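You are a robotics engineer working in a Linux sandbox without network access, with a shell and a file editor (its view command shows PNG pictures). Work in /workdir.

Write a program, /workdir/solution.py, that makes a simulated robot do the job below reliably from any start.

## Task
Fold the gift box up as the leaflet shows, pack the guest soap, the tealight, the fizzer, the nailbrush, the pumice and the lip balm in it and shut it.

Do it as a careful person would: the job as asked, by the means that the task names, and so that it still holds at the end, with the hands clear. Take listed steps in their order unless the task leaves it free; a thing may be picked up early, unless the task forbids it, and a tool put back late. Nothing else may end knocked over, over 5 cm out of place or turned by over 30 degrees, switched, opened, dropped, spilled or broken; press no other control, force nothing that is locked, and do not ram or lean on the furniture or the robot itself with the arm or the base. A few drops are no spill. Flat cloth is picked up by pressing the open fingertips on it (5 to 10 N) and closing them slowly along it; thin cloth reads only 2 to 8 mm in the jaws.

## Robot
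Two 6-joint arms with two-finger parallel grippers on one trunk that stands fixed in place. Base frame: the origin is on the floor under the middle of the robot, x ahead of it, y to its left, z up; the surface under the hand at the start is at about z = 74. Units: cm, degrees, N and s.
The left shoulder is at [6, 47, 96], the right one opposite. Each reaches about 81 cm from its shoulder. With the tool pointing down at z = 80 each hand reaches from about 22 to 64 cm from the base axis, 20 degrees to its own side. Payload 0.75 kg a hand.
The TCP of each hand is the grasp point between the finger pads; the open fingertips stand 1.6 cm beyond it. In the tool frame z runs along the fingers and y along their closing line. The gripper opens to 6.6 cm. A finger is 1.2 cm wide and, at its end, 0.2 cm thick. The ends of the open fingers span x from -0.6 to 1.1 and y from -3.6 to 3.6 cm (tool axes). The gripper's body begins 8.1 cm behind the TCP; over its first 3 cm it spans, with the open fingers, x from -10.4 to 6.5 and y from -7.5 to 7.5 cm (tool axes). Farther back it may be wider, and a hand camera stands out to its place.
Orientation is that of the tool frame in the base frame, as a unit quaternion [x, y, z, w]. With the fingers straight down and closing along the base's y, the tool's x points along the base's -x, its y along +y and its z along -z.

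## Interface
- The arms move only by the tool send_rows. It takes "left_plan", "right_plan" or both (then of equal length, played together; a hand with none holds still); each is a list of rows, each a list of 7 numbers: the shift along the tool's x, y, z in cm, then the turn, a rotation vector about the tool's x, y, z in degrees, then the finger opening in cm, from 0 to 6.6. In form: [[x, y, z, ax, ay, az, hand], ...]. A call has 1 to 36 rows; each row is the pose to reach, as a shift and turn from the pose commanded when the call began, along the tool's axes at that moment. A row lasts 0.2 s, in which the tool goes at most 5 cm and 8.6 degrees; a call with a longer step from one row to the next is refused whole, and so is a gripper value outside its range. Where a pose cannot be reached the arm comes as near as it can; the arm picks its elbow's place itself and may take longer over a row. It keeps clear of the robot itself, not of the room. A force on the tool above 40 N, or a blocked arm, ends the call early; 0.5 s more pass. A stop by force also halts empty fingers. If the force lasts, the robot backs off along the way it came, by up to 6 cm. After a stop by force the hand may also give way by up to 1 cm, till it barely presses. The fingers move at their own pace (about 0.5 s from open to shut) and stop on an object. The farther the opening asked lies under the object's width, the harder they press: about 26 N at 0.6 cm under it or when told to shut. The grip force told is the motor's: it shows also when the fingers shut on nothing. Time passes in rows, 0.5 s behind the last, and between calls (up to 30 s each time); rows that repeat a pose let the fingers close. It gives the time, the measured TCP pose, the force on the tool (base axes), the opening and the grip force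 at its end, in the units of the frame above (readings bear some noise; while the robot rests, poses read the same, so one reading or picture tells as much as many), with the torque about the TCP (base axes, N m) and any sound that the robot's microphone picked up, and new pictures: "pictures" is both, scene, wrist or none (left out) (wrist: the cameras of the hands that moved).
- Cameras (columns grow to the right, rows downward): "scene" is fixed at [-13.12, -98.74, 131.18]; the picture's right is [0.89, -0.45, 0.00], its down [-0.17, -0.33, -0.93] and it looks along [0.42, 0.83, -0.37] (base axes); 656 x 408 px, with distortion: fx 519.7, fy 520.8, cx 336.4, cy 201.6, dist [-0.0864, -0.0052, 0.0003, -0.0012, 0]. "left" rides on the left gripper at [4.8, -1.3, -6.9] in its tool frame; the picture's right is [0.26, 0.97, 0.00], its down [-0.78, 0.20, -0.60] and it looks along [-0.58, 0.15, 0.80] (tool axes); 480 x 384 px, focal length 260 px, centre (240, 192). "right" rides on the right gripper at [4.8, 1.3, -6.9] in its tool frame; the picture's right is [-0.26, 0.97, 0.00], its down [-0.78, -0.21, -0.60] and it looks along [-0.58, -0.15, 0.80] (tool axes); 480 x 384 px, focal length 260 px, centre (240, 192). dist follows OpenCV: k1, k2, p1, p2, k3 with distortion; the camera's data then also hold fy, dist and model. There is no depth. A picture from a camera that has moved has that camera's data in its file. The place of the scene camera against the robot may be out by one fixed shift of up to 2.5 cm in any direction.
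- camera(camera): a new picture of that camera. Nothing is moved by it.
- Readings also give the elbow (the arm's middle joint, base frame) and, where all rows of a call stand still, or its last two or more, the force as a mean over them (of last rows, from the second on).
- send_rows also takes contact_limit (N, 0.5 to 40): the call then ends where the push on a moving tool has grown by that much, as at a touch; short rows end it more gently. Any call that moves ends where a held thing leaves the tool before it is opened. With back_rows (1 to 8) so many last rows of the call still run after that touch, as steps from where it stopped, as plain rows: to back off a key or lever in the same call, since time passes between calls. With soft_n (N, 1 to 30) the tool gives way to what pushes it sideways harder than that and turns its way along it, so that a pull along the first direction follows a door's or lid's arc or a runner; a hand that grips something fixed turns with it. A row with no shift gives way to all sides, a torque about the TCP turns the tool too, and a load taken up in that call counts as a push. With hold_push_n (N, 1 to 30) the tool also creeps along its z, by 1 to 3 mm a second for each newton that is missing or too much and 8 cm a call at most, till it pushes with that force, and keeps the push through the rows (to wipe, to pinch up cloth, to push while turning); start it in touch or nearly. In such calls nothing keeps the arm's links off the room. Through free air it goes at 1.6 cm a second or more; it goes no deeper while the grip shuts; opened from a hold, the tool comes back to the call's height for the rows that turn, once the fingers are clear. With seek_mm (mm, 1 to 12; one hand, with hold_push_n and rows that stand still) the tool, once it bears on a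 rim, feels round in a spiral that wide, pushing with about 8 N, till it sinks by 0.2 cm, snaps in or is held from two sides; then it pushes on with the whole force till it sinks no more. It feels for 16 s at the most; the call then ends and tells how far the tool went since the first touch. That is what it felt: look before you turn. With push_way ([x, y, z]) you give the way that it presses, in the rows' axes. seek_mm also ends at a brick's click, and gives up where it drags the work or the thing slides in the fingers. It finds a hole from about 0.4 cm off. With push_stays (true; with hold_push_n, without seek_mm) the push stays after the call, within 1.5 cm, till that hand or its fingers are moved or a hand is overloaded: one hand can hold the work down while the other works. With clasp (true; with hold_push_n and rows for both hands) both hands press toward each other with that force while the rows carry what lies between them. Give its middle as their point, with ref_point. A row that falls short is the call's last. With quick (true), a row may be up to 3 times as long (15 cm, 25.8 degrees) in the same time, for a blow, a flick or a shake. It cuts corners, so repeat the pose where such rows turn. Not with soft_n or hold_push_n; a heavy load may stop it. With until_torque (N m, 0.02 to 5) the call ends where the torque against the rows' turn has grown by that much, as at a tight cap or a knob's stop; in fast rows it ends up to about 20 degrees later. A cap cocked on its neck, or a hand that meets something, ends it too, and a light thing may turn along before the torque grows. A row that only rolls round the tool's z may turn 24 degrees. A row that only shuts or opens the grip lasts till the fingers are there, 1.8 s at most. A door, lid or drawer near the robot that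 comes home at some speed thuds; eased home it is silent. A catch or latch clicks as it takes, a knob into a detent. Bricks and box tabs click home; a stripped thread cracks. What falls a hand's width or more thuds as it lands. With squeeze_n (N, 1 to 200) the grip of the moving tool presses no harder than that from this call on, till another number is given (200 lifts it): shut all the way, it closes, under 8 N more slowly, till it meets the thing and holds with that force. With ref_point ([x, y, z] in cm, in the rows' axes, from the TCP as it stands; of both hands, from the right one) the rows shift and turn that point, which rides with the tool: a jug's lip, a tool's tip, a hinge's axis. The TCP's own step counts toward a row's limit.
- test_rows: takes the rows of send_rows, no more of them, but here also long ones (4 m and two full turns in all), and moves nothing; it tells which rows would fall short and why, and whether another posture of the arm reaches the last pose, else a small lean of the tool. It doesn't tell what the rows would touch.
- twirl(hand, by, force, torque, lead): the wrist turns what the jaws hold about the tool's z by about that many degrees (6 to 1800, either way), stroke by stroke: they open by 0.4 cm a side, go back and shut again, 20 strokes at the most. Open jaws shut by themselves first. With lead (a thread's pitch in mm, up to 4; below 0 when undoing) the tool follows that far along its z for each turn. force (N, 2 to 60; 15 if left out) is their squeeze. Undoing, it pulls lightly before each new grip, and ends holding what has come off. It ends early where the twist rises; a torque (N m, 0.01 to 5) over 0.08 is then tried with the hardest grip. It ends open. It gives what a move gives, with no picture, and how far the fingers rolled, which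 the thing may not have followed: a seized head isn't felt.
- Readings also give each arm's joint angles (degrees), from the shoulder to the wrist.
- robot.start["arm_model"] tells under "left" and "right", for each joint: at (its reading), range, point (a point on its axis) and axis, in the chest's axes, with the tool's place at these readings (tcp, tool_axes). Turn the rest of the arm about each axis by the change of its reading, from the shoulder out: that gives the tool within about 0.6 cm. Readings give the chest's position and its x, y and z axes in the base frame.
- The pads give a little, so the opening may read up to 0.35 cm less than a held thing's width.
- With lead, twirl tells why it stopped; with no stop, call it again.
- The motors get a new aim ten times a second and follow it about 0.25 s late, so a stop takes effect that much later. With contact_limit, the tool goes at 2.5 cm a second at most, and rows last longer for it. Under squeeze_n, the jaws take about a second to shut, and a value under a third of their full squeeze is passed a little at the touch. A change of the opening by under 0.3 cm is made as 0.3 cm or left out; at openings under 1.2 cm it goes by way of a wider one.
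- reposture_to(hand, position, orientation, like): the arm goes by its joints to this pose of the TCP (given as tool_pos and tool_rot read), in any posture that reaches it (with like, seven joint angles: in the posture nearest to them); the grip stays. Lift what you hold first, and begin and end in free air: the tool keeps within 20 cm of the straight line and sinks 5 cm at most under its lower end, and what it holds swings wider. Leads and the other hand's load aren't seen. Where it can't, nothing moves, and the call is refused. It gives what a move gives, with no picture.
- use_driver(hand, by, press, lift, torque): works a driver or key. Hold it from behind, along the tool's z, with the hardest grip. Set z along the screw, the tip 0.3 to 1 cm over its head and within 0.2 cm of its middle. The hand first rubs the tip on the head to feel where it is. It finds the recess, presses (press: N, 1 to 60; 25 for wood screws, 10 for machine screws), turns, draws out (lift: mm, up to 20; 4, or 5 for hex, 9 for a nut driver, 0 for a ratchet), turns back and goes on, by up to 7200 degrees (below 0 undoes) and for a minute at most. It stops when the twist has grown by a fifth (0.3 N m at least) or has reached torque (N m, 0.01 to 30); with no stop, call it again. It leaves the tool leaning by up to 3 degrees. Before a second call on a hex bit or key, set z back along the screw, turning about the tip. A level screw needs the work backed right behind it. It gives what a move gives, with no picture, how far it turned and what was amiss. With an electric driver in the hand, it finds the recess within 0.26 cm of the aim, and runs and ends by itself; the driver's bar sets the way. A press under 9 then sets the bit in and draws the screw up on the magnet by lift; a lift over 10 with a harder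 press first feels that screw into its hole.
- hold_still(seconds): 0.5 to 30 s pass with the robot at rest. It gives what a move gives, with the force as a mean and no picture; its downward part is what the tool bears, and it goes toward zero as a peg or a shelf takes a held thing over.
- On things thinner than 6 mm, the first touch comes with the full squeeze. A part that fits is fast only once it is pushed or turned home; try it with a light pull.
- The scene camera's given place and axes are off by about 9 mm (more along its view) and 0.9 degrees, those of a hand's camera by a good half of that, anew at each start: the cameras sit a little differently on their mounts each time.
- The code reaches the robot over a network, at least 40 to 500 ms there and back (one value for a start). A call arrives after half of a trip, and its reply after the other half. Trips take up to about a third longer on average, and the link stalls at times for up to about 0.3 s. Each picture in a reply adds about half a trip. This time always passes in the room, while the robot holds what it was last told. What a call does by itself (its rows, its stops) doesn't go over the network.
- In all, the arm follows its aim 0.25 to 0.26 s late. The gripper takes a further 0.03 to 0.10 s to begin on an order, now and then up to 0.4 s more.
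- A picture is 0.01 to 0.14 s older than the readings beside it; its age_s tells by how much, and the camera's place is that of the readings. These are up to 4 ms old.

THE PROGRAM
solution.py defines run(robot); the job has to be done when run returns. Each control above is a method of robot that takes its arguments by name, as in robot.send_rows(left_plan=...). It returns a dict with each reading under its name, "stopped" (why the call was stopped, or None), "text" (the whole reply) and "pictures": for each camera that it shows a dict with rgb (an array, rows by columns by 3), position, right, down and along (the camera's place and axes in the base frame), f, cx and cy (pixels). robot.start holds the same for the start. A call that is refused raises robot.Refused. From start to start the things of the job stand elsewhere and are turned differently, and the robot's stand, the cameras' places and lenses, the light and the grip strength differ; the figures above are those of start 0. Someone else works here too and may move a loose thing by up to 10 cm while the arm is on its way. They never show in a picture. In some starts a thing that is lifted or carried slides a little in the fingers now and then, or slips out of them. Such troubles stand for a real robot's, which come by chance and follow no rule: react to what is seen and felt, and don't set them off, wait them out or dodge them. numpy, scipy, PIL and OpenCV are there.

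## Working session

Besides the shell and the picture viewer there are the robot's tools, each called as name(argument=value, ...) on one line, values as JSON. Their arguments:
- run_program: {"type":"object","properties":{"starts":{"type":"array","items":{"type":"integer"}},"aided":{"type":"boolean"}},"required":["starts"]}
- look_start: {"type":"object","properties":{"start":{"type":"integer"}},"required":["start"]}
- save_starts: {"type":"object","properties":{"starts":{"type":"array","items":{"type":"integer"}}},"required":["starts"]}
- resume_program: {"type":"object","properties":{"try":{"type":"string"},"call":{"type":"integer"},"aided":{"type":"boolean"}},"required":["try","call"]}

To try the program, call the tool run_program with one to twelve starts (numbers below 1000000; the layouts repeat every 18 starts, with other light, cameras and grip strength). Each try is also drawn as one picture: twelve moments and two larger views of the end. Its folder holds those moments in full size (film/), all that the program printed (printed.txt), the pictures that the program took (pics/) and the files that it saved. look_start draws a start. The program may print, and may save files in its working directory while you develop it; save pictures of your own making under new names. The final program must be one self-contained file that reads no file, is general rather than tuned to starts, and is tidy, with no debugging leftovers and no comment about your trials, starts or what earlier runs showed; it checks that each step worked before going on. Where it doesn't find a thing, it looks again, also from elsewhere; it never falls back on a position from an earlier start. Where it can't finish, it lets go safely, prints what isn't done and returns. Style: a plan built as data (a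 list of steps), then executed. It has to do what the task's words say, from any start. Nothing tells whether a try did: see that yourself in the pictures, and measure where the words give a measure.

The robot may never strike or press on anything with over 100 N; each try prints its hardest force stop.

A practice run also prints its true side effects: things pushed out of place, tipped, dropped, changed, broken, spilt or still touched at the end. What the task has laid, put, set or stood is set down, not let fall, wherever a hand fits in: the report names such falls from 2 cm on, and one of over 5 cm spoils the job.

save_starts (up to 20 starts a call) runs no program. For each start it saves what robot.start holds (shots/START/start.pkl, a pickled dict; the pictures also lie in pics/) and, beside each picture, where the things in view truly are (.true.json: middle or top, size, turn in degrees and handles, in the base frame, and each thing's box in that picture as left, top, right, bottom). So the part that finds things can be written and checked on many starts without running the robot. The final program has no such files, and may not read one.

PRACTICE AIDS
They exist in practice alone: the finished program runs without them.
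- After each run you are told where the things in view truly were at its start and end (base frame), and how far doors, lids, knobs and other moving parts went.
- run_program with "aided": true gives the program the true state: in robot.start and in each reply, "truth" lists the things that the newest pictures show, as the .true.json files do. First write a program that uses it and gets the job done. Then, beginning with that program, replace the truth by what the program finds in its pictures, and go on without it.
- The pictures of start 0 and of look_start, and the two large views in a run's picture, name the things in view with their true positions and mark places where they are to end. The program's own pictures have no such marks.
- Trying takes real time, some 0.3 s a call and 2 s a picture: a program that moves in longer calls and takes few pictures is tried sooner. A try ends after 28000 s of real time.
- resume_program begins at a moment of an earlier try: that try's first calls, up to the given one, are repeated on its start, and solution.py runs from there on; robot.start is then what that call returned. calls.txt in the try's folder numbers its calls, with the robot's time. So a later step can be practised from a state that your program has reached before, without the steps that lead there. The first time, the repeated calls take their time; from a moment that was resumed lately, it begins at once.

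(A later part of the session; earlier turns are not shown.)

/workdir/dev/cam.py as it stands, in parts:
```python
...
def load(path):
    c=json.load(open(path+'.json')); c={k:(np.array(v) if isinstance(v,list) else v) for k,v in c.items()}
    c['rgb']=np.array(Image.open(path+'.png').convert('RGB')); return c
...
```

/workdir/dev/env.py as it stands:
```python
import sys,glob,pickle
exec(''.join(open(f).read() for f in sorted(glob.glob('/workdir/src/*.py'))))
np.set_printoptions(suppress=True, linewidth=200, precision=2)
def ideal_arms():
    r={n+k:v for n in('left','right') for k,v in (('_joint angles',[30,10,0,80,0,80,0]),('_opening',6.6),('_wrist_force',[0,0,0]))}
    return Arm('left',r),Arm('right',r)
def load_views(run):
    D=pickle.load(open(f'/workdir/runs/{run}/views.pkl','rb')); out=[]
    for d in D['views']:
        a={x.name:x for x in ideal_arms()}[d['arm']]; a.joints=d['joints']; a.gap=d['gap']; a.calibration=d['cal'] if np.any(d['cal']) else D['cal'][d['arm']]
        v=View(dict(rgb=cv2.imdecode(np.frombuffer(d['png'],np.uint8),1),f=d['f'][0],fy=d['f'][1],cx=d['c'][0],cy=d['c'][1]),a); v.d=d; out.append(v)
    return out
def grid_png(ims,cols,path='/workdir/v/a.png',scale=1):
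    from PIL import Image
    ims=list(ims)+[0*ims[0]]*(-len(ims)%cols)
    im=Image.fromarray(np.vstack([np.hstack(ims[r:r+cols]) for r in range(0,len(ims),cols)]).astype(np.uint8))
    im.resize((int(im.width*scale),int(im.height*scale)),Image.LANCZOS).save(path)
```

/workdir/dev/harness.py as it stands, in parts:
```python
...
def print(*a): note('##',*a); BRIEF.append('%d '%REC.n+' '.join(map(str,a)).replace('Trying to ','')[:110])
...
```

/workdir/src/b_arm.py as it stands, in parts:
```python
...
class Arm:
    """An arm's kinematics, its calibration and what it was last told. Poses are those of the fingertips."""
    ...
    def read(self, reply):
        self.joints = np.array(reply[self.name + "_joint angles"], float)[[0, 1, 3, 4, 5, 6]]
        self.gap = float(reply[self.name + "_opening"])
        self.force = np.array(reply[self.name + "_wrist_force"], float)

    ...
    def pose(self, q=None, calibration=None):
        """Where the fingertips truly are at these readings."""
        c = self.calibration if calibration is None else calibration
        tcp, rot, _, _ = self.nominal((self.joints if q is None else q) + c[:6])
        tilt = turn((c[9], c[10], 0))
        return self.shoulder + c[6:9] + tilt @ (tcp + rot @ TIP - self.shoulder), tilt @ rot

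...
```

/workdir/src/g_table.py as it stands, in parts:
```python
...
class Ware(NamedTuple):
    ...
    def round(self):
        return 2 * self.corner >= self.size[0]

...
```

```bash
cd /workdir && sed -n 1,330p src/k_steps.py
```

```text
# ---------------------------------------------------------------- the steps

def chart_table(bench):
    """Calibrate on the flat box, then find the table's edge, the leaflet and the things to pack."""
    place, views = survey(bench.hands)
    bench.box = Box(place)
    for arm in bench.hands.arms:
        bench.park(arm)
    for arm in bench.hands.arms:
        views += bench.scout(arm, table_side(arm, 24), 3, (36, 44, 52))
        bench.park(arm)
    chart = Chart(views, 0, bench.edge)
    bench.edge = min(chart.near_edge(), place[0] - 8)
    bench.leaflet = chart.leaflet(bench.edge)
    bench.wares = find_wares(views, WARES, bench.edge, bench.blocks())
    for name in WARES:
        if name not in bench.wares:
            search(bench, name)


def table_side(arm, edge):
    return np.array([(x, -arm.sign * y, TABLE) for x in np.arange(edge, 77, 4) for y in range(10, 55, 4)])


def side_of(panel):
    return 1 if panel.startswith("right") else -1 if panel.startswith("left") else 0


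def overhang(bench, box, panel, along):
    """Whether a flat panel's edge hangs over that of the table; None where the two are too close to tell."""
    ends = [box.on(panel, PANELS[panel].length + away, along)[0] - bench.edge for away in (0, 1.3)]
    return True if max(ends) < -1.2 else False if min(ends) > 1 else None


def pry(bench, arm, turn_of_hand, panel, along, hinge, push):
    """Lift a flat panel by its edge till its crease keeps it off the table."""
    slips = 0
    for aside in (0, 0, 0.7, -0.7, 0):
        hanging = bool(overhang(bench, bench.box, panel, along))
        stroke = prying(bench.box, panel, along + aside, hinge, push + 2 * min(slips, 2), hanging)
        touches = stroke.touches
        for _ in range(3):
            bench.run(arm, stroke, turn_of_hand, touches[1:3])
            high = 0 if hanging else bench.miss(arm, stroke, touches[2])[2]
            bench.depth[arm] += np.clip(high, -0.8, 0.8)
            if abs(high) < 0.25:
                break
        bench.run(arm, stroke, turn_of_hand, touches[3:7])
        at_edge = bench.miss(arm, stroke, touches[6])
        if at_edge @ stroke.facing > 1.1 and at_edge[2] > 0.15:
            above = touches[1]._replace(point=touches[1].point + (1.3 + at_edge @ stroke.facing) * stroke.facing)
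            bench.run(arm, stroke, turn_of_hand, [above, touches[0]], 8)
            bench.look()
            bench.enter(arm, stroke, turn_of_hand)
            continue
        bench.run(arm, stroke, turn_of_hand, touches[7:13], 1.2)
        drift = bench.miss(arm, stroke, touches[12]) - at_edge
        slipped = drift @ stroke.facing > 1.5 or drift[2] > 0.62
        slips += slipped
        bench.run(arm, stroke, turn_of_hand, touches[13:] + touches[:1], 8, 2, pictures="wrist")
        bench.expect({hinge: bench.box.angles[hinge] + (0 if slipped else 9)}, 8)
        if slipped and bench.glance(arm) and bench.box.angles[hinge] < 3:
            continue
        bench.look(hinge)
        if lifted(bench.box, panel):
            return
        bench.enter(arm, stroke, turn_of_hand)
    raise Failed("the %s stays flat" % hinge)


def lifted(box, panel):
    return box.on(panel, PANELS[panel].length, 0, -CARD / 2)[2] > TABLE + 0.5


class Fold(NamedTuple):
    """Where along its edge and how far in a panel is taken, where the card may be held down meanwhile,
    how far the panel is bent over, and the angle that it has to keep."""
    along: float
    under: float
    holds: tuple
    bend: float
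    least: float


def fold_up(bench, panel, fold, station):
    """Pry a panel up and bend it so far over that it springs back to the angle that it has to keep."""
    along, under, holds, bend, least = fold
    if bench.box.angles[panel] >= least:
        return
    if bench.box.angles[panel] > 60:
        bend = min(bend + 10, 172)

    def make(box):
        stroke = bending(box.bent({panel: max(box.angles[panel], 12)}), panel, along, under, bend)
        if not lifted(box, panel):
            hanging = overhang(bench, box, panel, along)
            first = prying(box, panel, along, panel, 10, hanging)
            stroke = None if hanging is None else first._replace(touches=first.touches + stroke.touches)
        return stroke, [holding(box, -side_of(panel) * x, y, 23) for x, y in holds]

    arm, turn_of_hand = bench.prepare(make, station)
    if not lifted(bench.box, panel):
        pry(bench, arm, turn_of_hand, panel, along, panel, 10)
    for _ in range(3):
        stroke = bending(bench.box, panel, along, under, bend)
        bench.enter(arm, stroke, turn_of_hand)
        bench.expect({panel: 0.6 * (bend - 13)}, 90)
        bench.run(arm, stroke, turn_of_hand, stroke.touches[1:-10])
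        bench.expect({ear: -20 for ear in family(panel)[1:]}, 45)
        bench.drive(arm, stroke, turn_of_hand, stroke.touches[-10:-5])
        bench.run(arm, stroke, turn_of_hand, stroke.touches[-5:])
        bench.look(panel)
        if bench.box.angles[panel] >= least:
            break
        if bench.box.angles[panel] < 28:
            bench.expect({panel: 0}, 2)
            raise Failed("the finger did not get under the %s" % panel)
        if bench.box.angles[panel] > least - 25:
            bend = min(bend + (least + 4 - bench.box.angles[panel]) / 0.6, 172)
    if bench.box.angles[panel] < least - 4:
        raise Failed("the %s springs back too far" % panel)


def turn_in(bench, ear, station):
    """Sweep an ear in so far that it springs back to about square."""
    end = np.sign(PANELS[ear].crease[1])
    side, bend = PANELS[ear].parent, 155
    if bench.doubts[ear] > 5:
        bench.look(ear)
    if bench.box.angles[ear] >= 78:
        return
    arm, turn_of_hand = bench.prepare(lambda box: (sweeping(box, ear, bend), [
        holding(box, -side_of(ear) * x, -end * y, 15) for x, y in ((2, 2), (4, 3.5), (0, 4))]), station)
    for _ in range(3):
        stroke = sweeping(bench.box, ear, bend)
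        bench.enter(arm, stroke, turn_of_hand)
        bench.expect({ear: 50}, 100)
        bench.expect({side: bench.box.angles[side]}, 6)
        bench.run(arm, stroke, turn_of_hand, stroke.touches[1:10], 8, 3)
        bench.run(arm, stroke, turn_of_hand, stroke.touches[10:], 7)
        bench.expect({ear: 88}, 100)
        bench.look(ear)
        if bench.box.angles[ear] >= 78:
            break
        bend = min(bend + 8, 170)
    else:
        raise Failed("the %s springs back too far" % ear)
    if bench.box.angles[side] < 89:
        square_side(bench, arm, sweeping(bench.box, ear, bend), turn_of_hand, side)


def square_side(bench, arm, stroke, turn_of_hand, side):
    """Give a side that leans out a firmer press than the one that ends the stroke on its ear."""
    press, near, above = stroke.touches[-3:]
    bench.enter(arm, stroke._replace(touches=[above]), turn_of_hand)
    bench.run(arm, stroke, turn_of_hand, [near, press.harder(4)], 4, 2)
    bench.run(arm, stroke, turn_of_hand, [near, above], 4)
    bench.expect({side: bench.box.angles[side] + 2}, 6)
    bench.look(side)


def front_shut(box):
    return box.angles["front wall"] > 82 and box.angles["wall top"] + box.angles["inner wall"] > 168


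def work_wall(bench, worker, touches, speed=3, rest=1, **options):
    """Play touches at the front wall. It comes and goes between the fingers, which the robot takes for a lost thing."""
    for _ in range(3):
        try:
            return bench.run(*worker, touches, speed, rest, **options)
        except Failed as trouble:
            if "left the tool" not in str(trouble):
                raise
            touches = touches[-1:]


def roll_over(bench, worker):
    """Raise the front wall and turn its inner half down; where that catches on the ears, ease off and come again."""
    arm, stroke, _ = worker
    work_wall(bench, worker, stroke.touches[1:7])
    for touch in stroke.touches[7:-9]:
        work_wall(bench, worker, [touch])
    for ease in (0, 7, 14, 3):
        for touch in rolling(stroke.touches[0].box, ease).touches[-9:-5]:
            for part in bench.steps_to(*worker, touch):
                work_wall(bench, worker, [part])
        if bench.miss(arm, stroke, touch)[2] < 1:
            for touch in stroke.touches[-5:]:
                work_wall(bench, worker, [touch])
            return
    raise Failed("the inner wall catches on the ears")


def pinch_front(bench, worker):
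    """Pinch the doubled wall shut. Where its tabs jam on the base, a rock of the hand lifts them over it."""
    arm, box = worker[0], bench.box
    work_wall(bench, worker, [astride(box, 0.4, 0.01)], rest=3)
    for push in (4, 4, 8, 8, 12, 12, 14):
        if arm.gap > 1.3:
            work_wall(bench, worker, [astride(box, 0.8, 0.01, -4, push, tilt) for tilt in (-7, 0, 7, 14, 7)]
                      + [astride(box, 0.8, 0.01, 0, 2)], rest=2)
    if arm.gap > 1.3:
        raise Failed("the tabs jam on the base")


def click_front(bench, worker):
    """Press the doubled wall down, held in the fingers or else from above, till both tabs click."""
    arm, box, hands = worker[0], bench.box, bench.hands
    for squeeze in (12, 20, 200):
        if hands.clicks < 2:
            work_wall(bench, worker, [astride(box, max(arm.pose()[0][2] - TABLE, 0.8), 1.6), astride(box, 2.2, 1.6)], 5, 2)
            work_wall(bench, worker, [astride(box, 2.2, 0.01)], rest=5, squeeze_n=squeeze)
            for down in (8, 14, 20):
                if hands.clicks < 2:
                    work_wall(bench, worker, [astride(box, 2, 0.01, down)], rest=2)
            work_wall(bench, worker, [astride(box, 1.6, 0.01)], 5, 0)
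    work_wall(bench, worker, [astride(box, 1.6, 2.4)], 5, 2, squeeze_n=200)
    work_wall(bench, worker, [astride(box, 4, 4), astride(box, 8, WIDE_OPEN)], 5)
    if hands.clicks == 1:
        work_wall(bench, worker, [on_front(box, 3), on_front(box, 2)], 5, 3)
        work_wall(bench, worker, [on_front(box, 0, 8), on_front(box, 0, 16)], rest=2)
        work_wall(bench, worker, [on_front(box, 5)], 6)
    if not hands.clicks:
        raise Failed("the tabs do not click in")


def lock_front(bench, station):
    """Raise the front wall, roll its inner half over the ears and click its tabs into the base."""
    if not front_shut(bench.box):
        bench.hands.clicks = 0
    if bench.hands.clicks:
        return
    if bench.box.angles["front wall"] < 30 and not lifted(bench.box, "inner wall"):
        arm, turn_of_hand = bench.prepare(lambda box: (prying(box, "inner wall", 0, "front wall", 8, False),
                                                       [holding(box, 0, y, 20) for y in (4, 6)]), station)
        pry(bench, arm, turn_of_hand, "inner wall", 0, "front wall", 8)
    arm, turn_of_hand = bench.prepare(lambda box: (rolling(box), [holding(box, 0, y, 22) for y in (1, 3, 5)]), station)
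    worker = arm, rolling(bench.box), turn_of_hand
    bench.expect(rolled(50, 70), 90)
    try:
        roll_over(bench, worker)
        bench.turned = None
        pinch_front(bench, worker)
        click_front(bench, worker)
    finally:
        if bench.hands.clicks:
            bench.expect(rolled(89, 179), 1)
    bench.look("front wall")
    if not front_shut(bench.box):
        raise Failed("the front wall is not locked")


def with_base_holds(stroke):
    """A stroke on the lid and holds on the base that are out of the lid's way."""
    states = sorted((touch.box for touch in stroke.touches), key=lid_slope)[-3:]
    return stroke, [holding(stroke.touches[0].box, 0, y, 18, states) for y in (-2, 0)] + [
        steadying(stroke.touches[0].box, 0, 18, states)]


def lid_slope(box):
    return box.angles["back wall"] + box.angles["lid"]


def raise_back(bench, wing, station):
    """Swing the lid up by a wing to start the back wall's crease, then push the back wall upright."""
    if lid_slope(bench.box) < 14:
        arm, turn_of_hand = bench.prepare(lambda box: with_base_holds(hoisting(box, wing)), station)
        stroke = hoisting(bench.box, wing)
        bench.expect({"back wall": 22}, 30)
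        bench.expect({"lid": 0}, 2)
        for first, last, rest in ((1, 2, 1), (2, 3, 4), (3, 9, 1), (9, 11, 0), (11, 12, 3), (12, 13, 0)):
            bench.run(arm, stroke, turn_of_hand, stroke.touches[first:last], rest=rest)
        bench.look("back wall", "lid")
        if lid_slope(bench.box) < 14:
            raise Failed("the back wall stays flat")
    if lid_slope(bench.box) < 35:
        arm, turn_of_hand = bench.prepare(lambda box: with_base_holds(raising(box)), station)
        stroke = raising(bench.box)
        bench.expect({"back wall": 40}, 25)
        bench.expect({"lid": 5, "flap": bench.box.angles["flap"]}, 4)
        bench.run(arm, stroke, turn_of_hand, stroke.touches[1:-4])
        bench.run(arm, stroke, turn_of_hand, stroke.touches[-4:], 8)
        bench.look("back wall", "lid")
        if lid_slope(bench.box) < 35:
            raise Failed("the back wall sinks back")


TUCKED, LEVEL = 166, 178


def shutting_strokes(box):
    last = lowering(box)[-1].box
    return shutting(box), [steadying(box, 0, 18, [last.bent({"lid": last.angles["lid"] + more}) for more in (0, 4, 8)])]


def lid_under(bench, arm):
    """The lid's angle as the fingertip that presses on it tells."""
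    _, y, z = (arm.pose()[0] - bench.box.point(0, 7.3, 4.84)) @ rot_z(bench.box.place[2])
    return 94.6 - heading((-y, z))


def tuck_flap(bench, station):
    """Push the lid over and lead its flap in behind the front wall."""
    if bench.box.angles["lid"] > 25:
        bench.expect({"flap": 60}, 70)
        bench.look("flap")
    arm, turn_of_hand = bench.prepare(shutting_strokes, station)
    box = bench.box.bent({"flap": min(bench.box.angles["flap"], 80)})
    pusher, tucker = (arm, shutting(box), turn_of_hand), bench.holder
    other, hold, _ = tucker
    bench.expect({"back wall": 60, "lid": 50}, 90)
    bench.run(*pusher, lowering(box)[1:], 4)
    other.steady, bench.holder = False, None
    clear = Touch(box.point(0, -11, 8.5), box)
    bench.run(*tucker, [hold.touches[-3], clear], 6)
    bench.run(*pusher, [pressing(box, np.clip(122 - box.angles["flap"], 55, 62), 3.5)], 3)
    box = box.bent({"lid": lid_under(bench, arm)})
    if box.angles["lid"] > 68:
        raise Failed("the lid has gone down too early")
    bench.run(*tucker, [on_flap(box, box.angles["lid"], box.angles["flap"], away) for away in (2.5, 1)], 4)
    pairs = tucking(box, 112)
    bench.run_both((pusher, tucker), pairs[:5])
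    bench.run_both((pusher, tucker), pairs[5:])
    bench.run_both((pusher, tucker), leaving(box))
    bench.run(*tucker, [clear], 8, 0)
    if lid_under(bench, arm) < 79:
        raise Failed("the flap does not go in")
    pat_lid(bench, *pusher)
```

```bash
cd /workdir && sed -n 330,580p src/k_steps.py; cat dev/hf.py; grep -n TRIES dev/harness.py
```

```text
    pat_lid(bench, *pusher)


def pat_lid(bench, arm, stroke, turn_of_hand):
    """Press the lid home, lift the hand off and see how the lid stays."""
    touches = patting(bench.box).touches
    bench.run(arm, stroke, turn_of_hand, touches[2:3], 3, 2)
    bench.run(arm, stroke, turn_of_hand, touches[3:], 3)
    bench.expect({"back wall": 88, "lid": 93}, 90)
    bench.expect({"flap": 86}, 2)
    bench.park(bench.hands.other(arm))
    bench.look("lid")


def shut_lid(bench, station):
    """Tuck the lid's flap in, and press the lid till it lies level."""
    if lid_slope(bench.box) < TUCKED:
        tuck_flap(bench, station)
    for _ in range(2):
        if TUCKED <= lid_slope(bench.box) < LEVEL:
            stroke = patting(bench.box)
            arm, (turns, _) = max(((arm, rank(arm, stroke, bench.things())) for arm in bench.hands.arms),
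                                  key=lambda option: option[1][1].max(initial=0))
            if not len(turns):
                raise Failed("no hand reaches the lid")
            bench.park(bench.hands.other(arm))
            bench.enter(arm, stroke, turns[0])
            pat_lid(bench, arm, stroke, turns[0])
    if lid_slope(bench.box) < LEVEL:
        raise Failed("the lid does not stay shut")


# ---------------------------------------------------------------- packing

GRIP = 10


def inside(box, place):
    return bool(np.all(np.abs((place - box.place)[:2] @ rot_z(box.place[2])[:2, :2]) < (9, 7.4)))


def contents(bench, box):
    return [WARES[name].block(slot_place(box, slot), TABLE + 2 * CARD) for name, slot in bench.packed.items()]


def sight_ware(bench, views, name, reach=3):
    """Note where views show a thing, and any other that is not packed yet. Says whether they show it.
    Within a reach of where it last lay its shape is enough, for it may have turned over."""
    names = [other for other in WARES if other not in bench.packed]
    found = find_wares(views, names, bench.edge, bench.box.blocks() + [bench.leaflet])
    if name not in found:
        found |= find_inside(views[-1], name, bench.box, contents(bench, bench.box))
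    if name not in found:
        likes = find_wares(views, [name], bench.edge, bench.box.blocks() + bench.things(name), 0.2)
        found |= {name: place for place in likes.values() if np.hypot(*(place - bench.wares.get(name, 0))[:2]) < reach}
    bench.wares |= {other: place for other, place in found.items() if other == name or other not in bench.wares
                    or np.hypot(*(place - bench.wares[other])[:2]) < 12}
    return name in found


def search(bench, name):
    """Look for a thing round where it last lay, then all over the table. Says whether it was found."""
    areas = [(arm, table_side(arm, bench.edge + 2), 4, (30, 38, 46)) for arm in bench.hands.arms]
    if name in bench.wares:
        last = vec(*bench.wares[name][:2], TABLE)
        areas.sort(key=lambda area: area[0].sign * last[1])
        areas[:0] = [(areas[0][0], middle + vec(*product((-8, 0, 8), (-8, 0, 8), (0,))), 2, (28, 35, 42))
                     for middle in (last, bench.box.point(0, 0))]
    views = []
    for arm, *area in areas:
        bench.park(bench.hands.other(arm))
        for view in bench.scout(arm, *area):
            views.append(view)
            if sight_ware(bench, [view], name):
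                return True
    return bool(views) and sight_ware(bench, views, name, np.inf)


def slot_place(box, slot):
    return vec(*box.point(*slot[:2])[:2], box.place[2] + slot[2])


def lean_of(turns):
    """How far hands lean about their closing line, toward their camera's side or away from it."""
    return np.round(np.degrees(np.arcsin(turns[..., 2, 0])))


class Haul(NamedTuple):
    """A thing's way to a target in the box or on the table; the fingers close across it, or askew by an angle."""
    name: str
    target: tuple
    boxed: bool
    skew: float = 0

    @property
    def width(self):
        return WARES[self.name].size[1 if abs(self.skew) < 45 else 0]

    def held_by(self, arm):
        return -0.6 < arm.gap - self.width < 0.6 + abs(self.skew) / 30

    def stroke(self, box, place, play):
        yaws = range(0, 360, 15) if WARES[self.name].round else (0, 180)
        turns = ramps(rot_z(place[2] + self.skew)[:, 1], (0,), yaws, range(0, 46, 9))
        return handling(box, vec(*place[:2], TABLE + CARD * inside(box, place)), turns,
                        min(self.width + play + abs(self.skew) / 25, WIDE_OPEN))

    def taking(self, box, place):
        return self.stroke(box, place, 1.2 if inside(box, place) else 2.4)

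    def putting(self, box):
        return self.stroke(box, slot_place(box, self.target) if self.boxed else vec(*self.target), 0.5)


def share_haul(bench, box, haul):
    """The best worth, arm and turns of its hand for a haul; the hand leans alike at both ends."""
    best = 0.0, None, None, None
    things = bench.things(haul.name) + contents(bench, box)
    for arm in bench.hands.arms:
        takes, taking = rank(arm, haul.taking(box, bench.wares[haul.name]), things)
        if len(takes):
            puts, putting = rank(arm, haul.putting(box), things)
            worth = (0.8 * np.minimum(taking[:, None], putting) + 0.1 * (taking[:, None] + putting)
                     - 0.002 * np.abs(lean_of(puts))) * (lean_of(takes)[:, None] == lean_of(puts))
            if worth.size and worth.max() > best[0]:
                i, k = np.unravel_index(worth.argmax(), worth.shape)
                best = worth.max(), arm, takes[i], puts[k]
    return best


def grip(bench, haul, arm, stroke, turn_of_hand):
    """Shut the fingers gently; where they stop short because their tips drag on the floor, raise them a little."""
    down = stroke.touches[-1]
    for rise in (0, 0.4, 0.8):
        bench.run(arm, stroke, turn_of_hand, [down._replace(point=down.point + rise * UP, opening=0.01)],
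                  rest=7, squeeze_n=GRIP)
        if haul.held_by(arm):
            return
        if arm.gap < haul.width:
            break
    raise Failed("the %s is not in the fingers" % haul.name)


def take_ware(bench, haul):
    """Grip a thing where it lies. Gives the arm, its stroke and its hand's turns for both ends of the haul."""
    name = haul.name
    for _ in range(4):
        _, arm, take, put = share_haul(bench, bench.box, haul)
        if arm is None:
            raise Failed("no way is found to move the %s" % name)
        planned = bench.wares[name]
        bench.park(bench.hands.other(arm))
        bench.enter(arm, haul.taking(bench.box, planned), take, picture=True)
        if not sight_ware(bench, [bench.hands.view(arm)], name) and not search(bench, name):
            raise Failed("the %s is not found" % name)
        twist = wrap(2 * (bench.wares[name] - planned)[2]) / 2
        if np.hypot(*(bench.wares[name] - planned)[:2]) < 1.5 and abs(twist) < 15:
            break
    else:
        raise Failed("the %s does not lie still" % name)
    stroke, take = haul.taking(bench.box, bench.wares[name]), rot_z(twist) @ take
    _, near, down = stroke.touches
    bench.enter(arm, stroke, take)
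    bench.run(arm, stroke, take, [near, down], 7, 2)
    grip(bench, haul, arm, stroke, take)
    return arm, stroke, take, put


def bring(bench, arm, stroke, turn_of_hand, **options):
    bench.travel(arm, arm.reach(*stroke.pose(stroke.touches[0], turn_of_hand))[0], 0.01, 1.5, **options)


def lay_ware(bench, haul, arm, stroke, turn_of_hand):
    """Set the held thing down from above, and lift the hand off it."""
    above, near, down = stroke.touches
    bench.run(arm, stroke, turn_of_hand, [touch._replace(opening=0.01)
                                          for touch in (above, near, down._replace(force=-1.5 * UP))], 6, 2)
    if not haul.held_by(arm):
        raise Failed("the %s has slipped out" % haul.name)
    bench.run(arm, stroke, turn_of_hand, [down], rest=3)
    bench.run(arm, stroke, turn_of_hand, [near, above], 8, 0, squeeze_n=200)
    bench.run(arm, stroke, turn_of_hand, [above._replace(opening=WIDE_OPEN)], rest=3, pictures="wrist")


def carry_ware(bench, haul):
    """Take a thing to its target, or after a trouble back to where it lay. Gives the arm, which is left above it."""
    arm, stroke, take, put = take_ware(bench, haul)
    planned = bench.box.place
    try:
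        bench.run(arm, stroke, take, [stroke.touches[0]._replace(opening=0.01)], 10, 0)
        bring(bench, arm, haul.putting(bench.box), put, picture=haul.boxed)
        if haul.boxed and not bench.glance(arm):
            bench.look(busy=arm)
            bench.park(bench.hands.other(arm))
        bench.check_place(planned)
        lay_ware(bench, haul, arm, haul.putting(bench.box), put)
    except (Failed, bench.hands.robot.Refused):
        if haul.held_by(arm):
            tip, rot = arm.pose()
            bench.hands.move(arm, [(np.maximum(tip, (-np.inf, -np.inf, TABLE + 8.5)), rot)])
            bring(bench, arm, stroke, take)
            lay_ware(bench, haul, arm, stroke, take)
        else:
            bench.wares[haul.name] = vec(*arm.pose()[0][:2], 0)
        raise
    return arm


def fetch(bench, name):
    """Move a thing that the hand reaches only at a slant to a free spot nearer to its arm."""
    place = bench.wares[name]
    spots = np.array(list(product(np.arange(bench.edge + 7, 54, 2), np.sign(place[1]) * np.arange(20, 50, 2), (TABLE,))))
    spots = spots[distance(spots, bench.box.blocks() + bench.things(name)) > 7]
    spots = spots[np.argsort(np.hypot(spots[:, 0] - 44, np.abs(spots[:, 1]) - 38))[:12:4]]
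    hauls = [Haul(name, (*spot[:2], angle), False, skew) for spot in spots for angle, skew in (
        [(0, 0)] if WARES[name].round else product((0, 45, -45, 90), (0, 15, -15, 30, -30, 90, 78, 102)))]
    if not hauls:
        raise Failed("there is no free spot for the %s" % name)
    haul = max(hauls, key=lambda h: share_haul(bench, bench.box, h)[0] / (1 + abs(h.skew) / 60))
    carry_ware(bench, haul)
    bench.wares[name] = vec(*haul.target)


def pack(bench, name, slot):
    """Lay a thing in its place in the box."""
    haul = Haul(name, slot, True)
    if name not in bench.wares and not search(bench, name):
        raise Failed("the %s is not found" % name)
    place = bench.wares[name]
    if not inside(bench.box, place):
        stroke = haul.taking(Box((-100, 0, 0)), place)
        upright = stroke._replace(turns=stroke.turns[np.abs(lean_of(stroke.turns)) < 20])
        if max(rank(arm, upright, bench.things(name))[1].max(initial=0) for arm in bench.hands.arms) < 0.2:
            fetch(bench, name)
        lid_side = bench.wares[name][1] * bench.box.way(0, 1)[1] > 0
        bench.settle(lambda box: share_haul(bench, box, haul)[0], (37, -7 if lid_side else 7, 180))
    if inside(bench.box, place) and not share_haul(bench, bench.box, haul)[0]:
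        slot = wrap(place - bench.box.place) @ rot_z(bench.box.place[2])
    else:
        arm = carry_ware(bench, haul)
        bench.glance(arm)
        if covered(bench.hands.view(arm), bench.box.point(*slot[:2], CARD + 1.6)) < -0.5:
            raise Failed("the %s is not in its place" % name)
    del bench.wares[name]
    bench.packed[name] = slot
exec(open('/workdir/dev/env.py').read())
import pickle,glob,re
rows=[]
for f in sorted(glob.glob('runs/06[357]_*/log.pkl')):
    L={e['n']:e for e in pickle.load(open(f,'rb'))}; step=0
    for l in open(f.replace('log.pkl','log.txt')):
        m=re.search(r'== step (\d+)',l)
        if m: step=int(m.group(1))
        m=re.match(r'(\d+) \d+ prepared (\w+)',l)
        if m:
            n=int(m.group(1)); s='left' if m.group(2)=='right' else 'right'
            if n-2 not in L or n+8 not in L: continue
            F=lambda k:np.linalg.norm(L[k]['reply'][s+'_wrist_force'])
            k=max(k for k in range(n-6,n) if k in L and s+'_plan' in L[k]['kw'])
            e=L[k]; a=Arm(s,e['reply']); a.calibration=e['arms'][s]['cal']
            rows.append((step,F(k-1),F(k),F(n),max(F(j) for j in range(n,n+8)),a.pose()[0][2]-74.3,e['reply'][s+'_wrist_force'][2]))
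R=np.array(rows)
for st in sorted(set(R[:,0])):
    r=R[R[:,0]==st]; print(int(st),len(r),'press',np.percentile(r[:,1],[10,50,90,100]).round(),'then',np.percentile(r[:,2],[10,50,90,100]).round(),'max later',np.percentile(r[:,4],[10,50,90,100]).round(),'Fz',np.percentile(r[:,6],[10,50,90]).round(),'z',np.percentile(r[:,5],[10,50,90]).round(1))
120:            if not attempt(b,plan[k],TRIES): break
126:TRIES=6
```

```bash
cd /workdir && cat dev/ed.py && timeout 300 python dev/hf.py; grep -n "def holding" -A22 src/i_folds.py; grep -n "def steadying" -A22 src/i_folds.py; cat src/h_stroke.py
```

```text
def edit(f,*pairs):
    p='/workdir/'+(f if '/' in f else 'src/'+f+'.py'); s=open(p).read()
    for a,b in zip(pairs[::2],pairs[1::2]):
        assert s.count(a)==1,(f,s.count(a),a[:70]); s=s.replace(a,b)
    open(p,'w').write(s)
def between(f,a,b,new):
    p='/workdir/'+(f if '/' in f else 'src/'+f+'.py'); s=open(p).read()
    i=s.index(a); k=s.index(b,i+1) if b else len(s); open(p,'w').write(s[:i]+new+s[k:])
0 36 press [27. 30. 34. 36.] then [22. 26. 28. 30.] max later [25. 27. 29. 32.] Fz [22. 24. 26.] z [0.4 0.5 0.7]
1 36 press [29. 34. 37. 38.] then [24. 28. 31. 33.] max later [25. 29. 31. 32.] Fz [23. 26. 29.] z [0.3 0.5 0.7]
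2 36 press [21. 25. 29. 34.] then [17. 20. 25. 27.] max later [17. 20. 23. 25.] Fz [16. 18. 21.] z [0.3 0.4 0.6]
3 36 press [22. 25. 29. 31.] then [18. 20. 24. 28.] max later [18. 20. 22. 25.] Fz [16. 19. 21.] z [0.2 0.4 0.6]
4 78 press [26. 30. 33. 37.] then [21. 25. 29. 32.] max later [23. 26. 28. 30.] Fz [21. 23. 26.] z [0.3 0.5 0.6]
5 35 press [24. 27. 29. 30.] then [19. 22. 25. 26.] max later [20. 22. 24. 26.] Fz [18. 19. 20.] z [0.3 0.4 0.5]
6 35 press [24. 25. 28. 33.] then [18. 21. 24. 25.] max later [19. 21. 23. 25.] Fz [17. 18. 20.] z [0.3 0.4 0.6]
7 35 press [31. 34. 38. 39.] then [28. 30. 33. 36.] max later [29. 31. 34. 37.] Fz [25. 27. 29.] z [0.4 0.6 0.7]
8 40 press [32. 34. 38. 39.] then [26. 29. 32. 35.] max later [28. 30. 33. 35.] Fz [25. 27. 28.] z [0.4 0.5 0.7]
9 40 press [27. 30. 34. 37.] then [22. 26. 31. 33.] max later [24. 27. 30. 35.] Fz [21. 24. 27.] z [0.3 0.5 0.7]
10 70 press [26. 29. 32. 35.] then [19. 23. 27. 32.] max later [20. 24. 27. 32.] Fz [18. 22. 24.] z [0.3 0.5 5.1]
17 29 press [24. 26. 29. 31.] then [18. 20. 23. 25.] max later [19. 21. 23. 28.] Fz [17. 19. 21.] z [4.9 5.1 5.3]
20:def holding(box, x, y, force, states=()):
21-    """Shut fingers that press the card to the table."""
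22-    return Stroke(bearing(box, box.point(x, y, CARD), 8, force, states), pointers((20, 30, 38)))
23-
24-
25-def sliding(box, place):
26-    """Shut fingers press on the middle of the flat blank and draw it over the table."""
27-    end = box.at(place)
28-    begin, stop = box.point(0, 5, CARD), end.point(0, 5, CARD)
29-    pull = 2.5 * unit(stop - begin) - 7 * UP
30-    return Stroke([*bearing(box, begin, 8, 7, ())[:3], Touch(begin, box, -7 * UP),
31-                   Touch(begin, box, pull), Touch(stop, end, pull), Touch(stop, end, -7 * UP),
32-                   Touch(stop + 0.7 * UP, end), Touch(stop + 7 * UP, end)], pointers((20, 30, 38)))
33-
34-
35-def carrying(box, side, place):
36-    """The fingers take a standing side and lead the box over the table."""
37-    def at(share, opening, out=2.4):
38-        spin = share * wrap(place[2] - box.place[2])
39-        state = box.at((*(box.place + share * (place - box.place))[:2], box.place[2] + spin))
40-        return Touch(state.on(side, 2.4) + (out - 2.4) * UP, state, opening=opening, pitch=rot_z(spin))
41-
42-    touches = [at(0, WIDE_OPEN, 9), at(0, 3, 8), at(0, 3), *(at(share, 0.01) for share in np.linspace(0, 1, 5)), at(1, 3), at(1, 3, 8)]
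225:def steadying(box, x, force, states):
226-    """Shut fingers that press on the front wall's top from outside."""
227-    return Stroke(bearing(box, box.point(x, -7.25, 5.0), 5, force, states), pointers((32, 38, 44), box.way(0, 1), 45))
228-
229-
230-def lowering(box):
231-    """Shut fingers push the lid from behind till the back wall stands and the lid is half way down."""
232-    wall, lid = box.angles["back wall"], box.angles["lid"]
233-    if lid < 25:
234-        return uprighting(box) + [on_lid(box, 90, angle, reach, force)
235-                                  for angle, reach, force in ((35, 6, 5), (43, 8, 4), (47, 9.3, 3.5))]
236-    first, end = on_lid(box, wall, lid, 3, 0, 2), max(lid + 4, 47)
237-    return [first._replace(point=first.point + box.way(0, 2, 6)), first,
238-            *(on_lid(box, wall + share * (90 - wall), lid + share * (end - lid), 3, 5 * share)
239-              for share in np.linspace(0, 1, 5)), on_lid(box, 90, end, 6, 4), on_lid(box, 90, end, 9.3, 3.5)]
240-
241-
242-def tucking(box, fold):
243-    """Touches on the lid and on its flap: the flap is folded back so far, and both go down till it is at the wall."""
244-    begin, rest = box.angles["lid"], box.angles["flap"]
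245-    states = [(begin, flap, 0.5) for flap in np.linspace(rest, fold, 6)[1:]]
246-    states += [(lid, fold, 0.75) for lid in (60, 65, 70) if lid > begin + 2]
247-    pairs = []


# ---------------------------------------------------------------- strokes: fingertip paths with forces

NONE = np.zeros(3)


class Touch(NamedTuple):
    """A fingertip's place on a path, the box as it is then, the force, the way into what is touched, the opening,
    the hand's turn from that of the stroke, and how far up the finger the card may bear."""
    point: np.ndarray
    box: Box
    force: np.ndarray = NONE
    into: np.ndarray = -UP
    opening: float = 0.0
    pitch: np.ndarray = np.eye(3)
    span: float = 0.0

    def harder(self, extra):
        return self._replace(force=self.force + extra * unit(self.force))


class Stroke(NamedTuple):
    """A path, the turns of the hand that may do it, the way its working finger faces (none if both work alike),
    the panels it works on, by how much the fingers may be short of room, and the range that each joint wants spare."""
    touches: list
    turns: np.ndarray
    facing: np.ndarray = UP
    panels: tuple = ()
    slack: float = 1e-3
    spare: float = 28.0

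    def pose(self, touch, turns):
        """The fingertips' pose at a touch, for one turn of the hand or many."""
        side = -np.sign(turns[..., 1] @ self.facing)[..., None]
        rots = touch.pitch @ turns
        x, y, z = np.moveaxis(touch.into @ rots, -1, 0)
        thick = np.maximum(y * side[..., 0], 0) if touch.opening > 0 else np.abs(y)
        flank = np.maximum(0.21 * x, -0.35 * x) + 0.41 * thick - z
        bulge = 0.47 * np.abs(x) + 0.26 * thick + touch.span * np.maximum(flank, 0)
        return touch.point - side * rots[..., 1] * touch.opening / 2 - touch.into * bulge[..., None], rots


def ramps(facing, tilts, yaws=(0,), spins=range(-50, 51, 5)):
    """Turns of the hand in which the inner face of a finger looks a level way, tilted up like a ramp."""
    down = [np.array([[0, s, 0], [s, 0, 0], [0, 0, -1]]) for s in (1, -1)]
    return np.array([rot_z(heading(facing) + yaw) @ rot_y(-tilt) @ rot_x(spin) @ hand
                     for tilt in tilts for yaw in yaws for spin in spins for hand in down])


def pointers(leans, toward=(1, 0), spread=180):
    """Turns of the hand in which the fingers lean toward a level way, give or take a spread."""
    return np.array([leaning(heading(toward) + azimuth, lean, roll) for lean in leans
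                     for azimuth in np.arange(-spread, spread + 1, 15) for roll in range(-180, 180, 20)])


def swept(stroke, turn_of_hand, arm=None):
    """The balls of a hand along a stroke; with an arm, where it is told to be as it presses."""
    balls = []
    for touch in stroke.touches:
        pose, shape = stroke.pose(touch, turn_of_hand), hand_balls(touch.opening)
        pose = arm.pressing(*pose, touch.force) if arm and touch.force.any() else pose
        balls.append(np.column_stack([placed(shape, *pose), shape[:, 3]]))
    return np.concatenate(balls)


def rank(arm, stroke, things):
    """The turns of the hand in which an arm can do a stroke, best first, with how good each is (0 to 1)."""
    turns, worth = stroke.turns, np.ones(len(stroke.turns))
    for touch in stroke.touches:
        worth = np.minimum(worth, arm.reach(*stroke.pose(touch, turns))[1] / (0.9 * stroke.spare) - 0.11)
    for touch in stroke.touches:
        turns, worth = turns[worth > 0], worth[worth > 0]
        fine, rough = room(*stroke.pose(touch, turns), touch.opening, touch.box.blocks() + things,
                           touch.box.blocks(stroke.panels) + things)
        worth = np.minimum(worth, np.minimum((fine / stroke.slack + 1) / 2, rough / 2))
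    turns, worth = turns[worth > 0], worth[worth > 0]
    order = np.argsort(-worth, kind="stable")
    return turns[order], worth[order]


def cast(arms, work, holds, things):
    """Share a stroke and one of some holds, the earlier the better, out between the arms.
    Gives the worth, the working arm, both hands' turns and the hold."""
    best = 0, None, None, None, None
    for arm, other in (arms, arms[::-1]):
        turns, worth = rank(arm, work, things)
        paths = {}
        for place, hold in enumerate(holds):
            liking = 0.8 ** place
            if not len(turns) or liking * worth[0] <= best[0]:
                break
            held, held_worth = rank(other, hold, things)
            shape = hand_balls(hold.touches[-1].opening)
            balls = placed(shape, *hold.pose(hold.touches[-1], held))
            for k in np.unique(np.geomspace(1, len(turns), 16).astype(int) - 1):
                if not len(held) or liking * worth[k] <= best[0]:
                    break
                if k not in paths:
                    paths[k] = np.concatenate([swept(work, turns[k]), swept(work, turns[k], arm) - (0, 0, 0, 1.5)])
                gaps = (cdist(balls.reshape(-1, 3), paths[k][:, :3]) - paths[k][:, 3]).min(1).reshape(len(held), -1)
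                both = liking * np.minimum(np.minimum(held_worth, worth[k]), (gaps - shape[:, 3]).min(1) / 3)
                if both.max() > best[0]:
                    best = both.max(), arm, turns[k], held[both.argmax()], hold
    return best
```

```bash
cd /workdir && sed -n 1,20p src/i_folds.py; grep -n -i "stopped\|force stop\|Trying" runs/067_*/printed.txt | cut -c1-220 | head -60
```

```text
# ---------------------------------------------------------------- the strokes that fold the box

def torque(panel, angle, rest=0.0):
    """What a crease resists with at an angle, in N cm; up to where it was bent before, it is a spring."""
    rest = max(rest, 0.0)
    before = 13 + rest / 0.6
    return (PANELS[panel].half * np.interp(max(angle, before), (13, 90, 160), (3.2, 3.5, 5.6))
            * np.clip((angle - rest) / (before - rest), 0.05, 1))


def bearing(box, point, rise, force, states):
    """The touches of a hold: open fingers above a point shut and press on it, clear of the box in some states."""
    return [Touch(point + rise * UP, box, opening=WIDE_OPEN), Touch(point + rise * UP, box),
            *(Touch(point + 0.7 * UP, state) for state in (*states, box)),
            Touch(point, box, -5 * UP), Touch(point, box, -force * UP)]


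def holding(box, x, y, force, states=()):
runs/067_start87/printed.txt:2:289 fold the flap of the lid: stopped in row 4 (left hand): the force on the tool passed its limit at 40 N (the re
runs/067_start87/printed.txt:3:300 fold the flap of the lid: stopped in row 13 (left hand): the force on the tool passed its limit at 40 N (the r
runs/067_start87/printed.txt:4:335 fold the near wing of the lid: stopped in row 9 (right hand): the force on the tool passed its limit at 43 N (
runs/067_start91/printed.txt:1:278 fold the flap of the lid: stopped in row 3 (right hand): the force on the tool passed its limit at 40 N (the r
runs/067_start95/printed.txt:1:76 fold up the far side: stopped in row 10 (right hand): the force on the tool passed its limit at 40 N (the read
```

```bash
cd /workdir && for s in "87 280 302" "87 328 336" "91 270 279" "95 68 77"; do set -- $s; echo "--- $s"; awk -v a=$2 -v b=$3 '$1>=a && $1<=b' runs/067_start$1/log.txt | cut -c1-230; done
```

```text
--- 87 280 302
280 675 glance l #73 [np.float64(0.94)] LS=92~2 flap=-2~5 err [ 0.2  0.1 -0.2] | 
284 684 glance r #74 [np.float64(1.0)] flap=-4~3 err [ 0.2 -0.1 -0.3] | 
284 684 prepared right q [32. 32. 92. 13. 62. 25.] hold [ 56.  56.  72.   4.  28. 110.]
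285 686    miss [0.2  0.1  0.27] F [10.  6. 18.]
286 688    miss [ 0.06  0.21 -0.06] F [ 1.  1. 13.]
287 691    miss [ 0.38 -0.09  0.16] F [ 5. 13. -4.]
288 695    miss [ 0.34  0.25 -0.04] F [ 3. 12. -9.]
289 697 !! stopped in row 4 (left hand): the force on the tool passed its limit at 40 N (the readings []
289 697 ## Trying to fold the flap of the lid: stopped in row 4 (left hand): the force on the tool passed its limit at 40 N (the readings are from after the stop); the commanded pose is now the measured one.
296 711 glance r* #75 [np.float64(0.71)] LS=95~2 err [ 0.3 -0.3 -0.4] |  BAD WT 89/80
298 718 glance l #76 [np.float64(0.98)] flap=-0~2 err [ 0.4 -0.2 -0.1] | 
300 724 !! stopped in row 13 (left hand): the force on the tool passed its limit at 40 N (the reading []
300 724 ## Trying to fold the flap of the lid: stopped in row 13 (left hand): the force on the tool passed its limit at 40 N (the readings are from after the stop); the commanded pose is now the measured one.
--- 87 328 336
330 792 glance l #82 [np.float64(0.98)]  err [ 0.3 -0.  -0.2] | 
334 803 glance r #83 [np.float64(0.89)]  err [ 0.3 -0.2 -0.2] | 
334 803 prepared right q [ 44.  20. 128.  96.  25.  44.] hold [  51.   60.   69.   36.   27. -156.]
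335 806 !! stopped in row 9 (right hand): the force on the tool passed its limit at 43 N (the reading []
335 806 ## Trying to fold the near wing of the lid: stopped in row 9 (right hand): the force on the tool passed its limit at 43 N (the readings are from after the stop); the commanded pose is now the measured one.
--- 91 270 279
270 727    miss [-0.28  0.4  -0.13] F [-1. 13. -8.]
272 734 glance l* #71 [np.float64(0.81)] flap=5~7 err [ 0.1 -0.2 -0.6] |  BAD flap 5/0
273 736 glance l* #72 [np.float64(0.94)] flap=0~5 err [-0.  -0.2 -0.6] | 
275 741    miss [-0.21  0.17  0.03] F [-5.  4. 11.]
276 744    miss [-0.38  0.09  0.02] F [-4. 12. -4.]
277 748    miss [-0.37  0.51 -0.14] F [-2. 12. -8.]
278 749 !! stopped in row 3 (right hand): the force on the tool passed its limit at 40 N (the reading []
278 749 ## Trying to fold the flap of the lid: stopped in row 3 (right hand): the force on the tool passed its limit at 40 N (the readings are from after the stop); the commanded pose is now the measured one.
--- 95 68 77
73 168 glance r* #27 [np.float64(0.83)] RS=90~2 err [-0.2 -0.1  0. ] | RS=90
74 172 glance r #28 [np.float64(0.81)]  err [ 0.   0.  -0.1] | 
76 178 !! stopped in row 10 (right hand): the force on the tool passed its limit at 40 N (the readin []
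76 178 ## Trying to fold up the far side: stopped in row 10 (right hand): the force on the tool passed its limit at 40 N (the readings are from after the stop); the commanded pose is now the measured one.
```

```bash
cd /workdir && python - <<'E'
exec(open('/workdir/dev/env.py').read())
import pickle
L={e['n']:e for e in pickle.load(open('runs/067_start87/log.pkl','rb'))}
for n in range(331,338):
    e=L[n]; print(n,[k for k in e['kw']], e['reply']['stopped'])
    for s in ('left','right'):
        a=Arm(s,e['reply']); a.calibration=e['arms'][s]['cal']
        print('   ',s,a.pose()[0].round(1),np.round(e['reply'][s+'_wrist_force']),a.joints.round(), a.gap)
print(L[335]['reply']['text'][:900])
print(np.round(L[335]['kw']['right_plan'],1))
E
ls runs/067_start87; head -c 1500 runs/067_start87/printed.txt
```

```text
331 ['left_plan'] None
    left [43.8 -6.8 75.4] [-9.  8.  5.] [  50.   55.   68.   35.   27. -155.] 0.0
    right [ 41.5 -31.9 108.8] [ 0.  1. -3.] [ 24.  -5.  89.   0.  81. -47.] 6.59
332 ['left_plan'] None
    left [43.8 -6.9 74.8] [-5.  7. 30.] [  50.   56.   68.   37.   26. -156.] 0.0
    right [ 41.4 -31.9 108.9] [ 2.  1. -3.] [ 24.  -5.  89.   0.  81. -47.] 6.59
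333 ['left_plan'] None
    left [43.8 -6.8 74.8] [-4.  8. 24.] [  50.   56.   68.   36.   26. -156.] 0.0
    right [ 41.5 -31.9 109. ] [ 2.  0. -3.] [ 24.  -5.  89.   0.  81. -47.] 6.59
334 ['pictures', 'right_plan', 'quick'] None
    left [43.8 -6.9 74.8] [-3.  5. 25.] [  50.   56.   68.   36.   26. -156.] 0.0
    right [ 30.  -11.2  80.3] [1. 1. 4.] [ 44.  20. 129.  97.  25.  43.] 6.59
335 ['right_plan'] stopped in row 9 (right hand): the force on the tool passed its limit at 43 N (the readings are from after the stop); the commanded pose is now the measured one
    left [43.8 -6.9 74.8] [ 2. -1.  2.] [  50.   56.   68.   36.   26. -156.] 0.0
    right [ 29.8 -11.   75.2] [ 1. -1.  4.] [ 43.  31. 128. 115.  29.  21.] 6.59
336 ['squeeze_n', 'right_plan'] None
    left [43.8 -6.9 74.8] [ 2. -2.  1.] [  50.   56.   68.   36.   26. -156.] 0.0
    right [ 29.9 -11.3  80.9] [ 3.  3. -6.] [ 43.  19. 129.  95.  26.  43.] 6.59
337 ['squeeze_n', 'left_plan'] None
    left [43.6 -6.6 80.3] [ 8. -8. -6.] [  50.   49.   69.   30.   31. -149.] 0.0
    right [ 29.9 -11.3  81. ] [ 3.  3. -6.] [ 43.  19. 129.  95.  26.  43.] 6.59
time: 805.9
left_tool_pos: [42.95, -5.86, 75.56]
left_tool_rot: [0.946, 0.02, 0.074, 0.316]
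left_wrist_force: [1.9, -1.4, 1.7]
left_wrist_torque: [0.05, 0.11, -0.02]
left_opening: 0.0
left_finger_force: 25.3
left_joint angles: [50.4, 55.9, 0.0, 67.6, 36.5, 26.0, -156.0]
left_elbow: [24.0, 25.32, 107.9]
right_tool_pos: [30.22, -12.07, 76.09]
right_tool_rot: [0.646, 0.673, 0.285, -0.221]
right_wrist_force: [0.8, -1.1, 3.6]
right_wrist_torque: [-0.12, 0.38, 0.15]
right_opening: 6.59
right_finger_force: 0.6
right_joint angles: [43.4, 30.6, 0.0, 127.9, 115.1, 29.0, 21.0]
right_elbow: [20.82, -33.01, 118.8]
right joints allow a turn about the tool's z of: [150.0, -190.0]
chest position: [-0.04, 0.0, 95.99]
chest axes: [[1.0, 0.0001, 0.0002], [-0.0001, 1.0, 0.0001], [-0.0002, -0.0001, 1.0]]
stops so far: 3, the hardest at 43 N
stopped in row 9 (right hand): the force on the tool passed its limi
[[-0.5 -0.1  0.6  0.1  0.2 -0.7  6.6]
 [-1.  -0.   1.2 -0.1  0.2 -0.7  6.6]
 [-1.4  0.1  1.8 -0.3  0.4 -0.8  6.6]
 [-1.7  0.3  2.5 -0.7  0.7 -0.9  6.6]
 [-2.2  0.4  3.1 -0.8  0.8 -1.   6.6]
 [-2.8  0.4  3.7 -0.9  0.7 -0.9  6.6]
 [-3.4  0.2  4.2 -0.7  0.3 -0.8  6.6]
 [-4.1  0.   4.7 -0.5 -0.  -0.7  6.6]
 [-4.1  0.   4.7 -0.5 -0.  -0.7  6.6]]
calls.txt
ck_0.pkl
ck_1.pkl
ck_10.pkl
ck_11.pkl
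ck_12.pkl
ck_13.pkl
ck_14.pkl
ck_15.pkl
ck_16.pkl
ck_17.pkl
ck_18.pkl
ck_2.pkl
ck_3.pkl
ck_4.pkl
ck_5.pkl
ck_6.pkl
ck_7.pkl
ck_8.pkl
ck_9.pkl
film.png
log.pkl
log.txt
printed.txt
solution.py
views.pkl
274 fold the flap of the lid: the flap stays flat.
289 fold the flap of the lid: stopped in row 4 (left hand): the force on the tool passed its limit at 40 N (the re
300 fold the flap of the lid: stopped in row 13 (left hand): the force on the tool passed its limit at 40 N (the r
335 fold the near wing of the lid: stopped in row 9 (right hand): the force on the tool passed its limit at 43 N (
reached step 18, call 509, t 1243, real 5543
```

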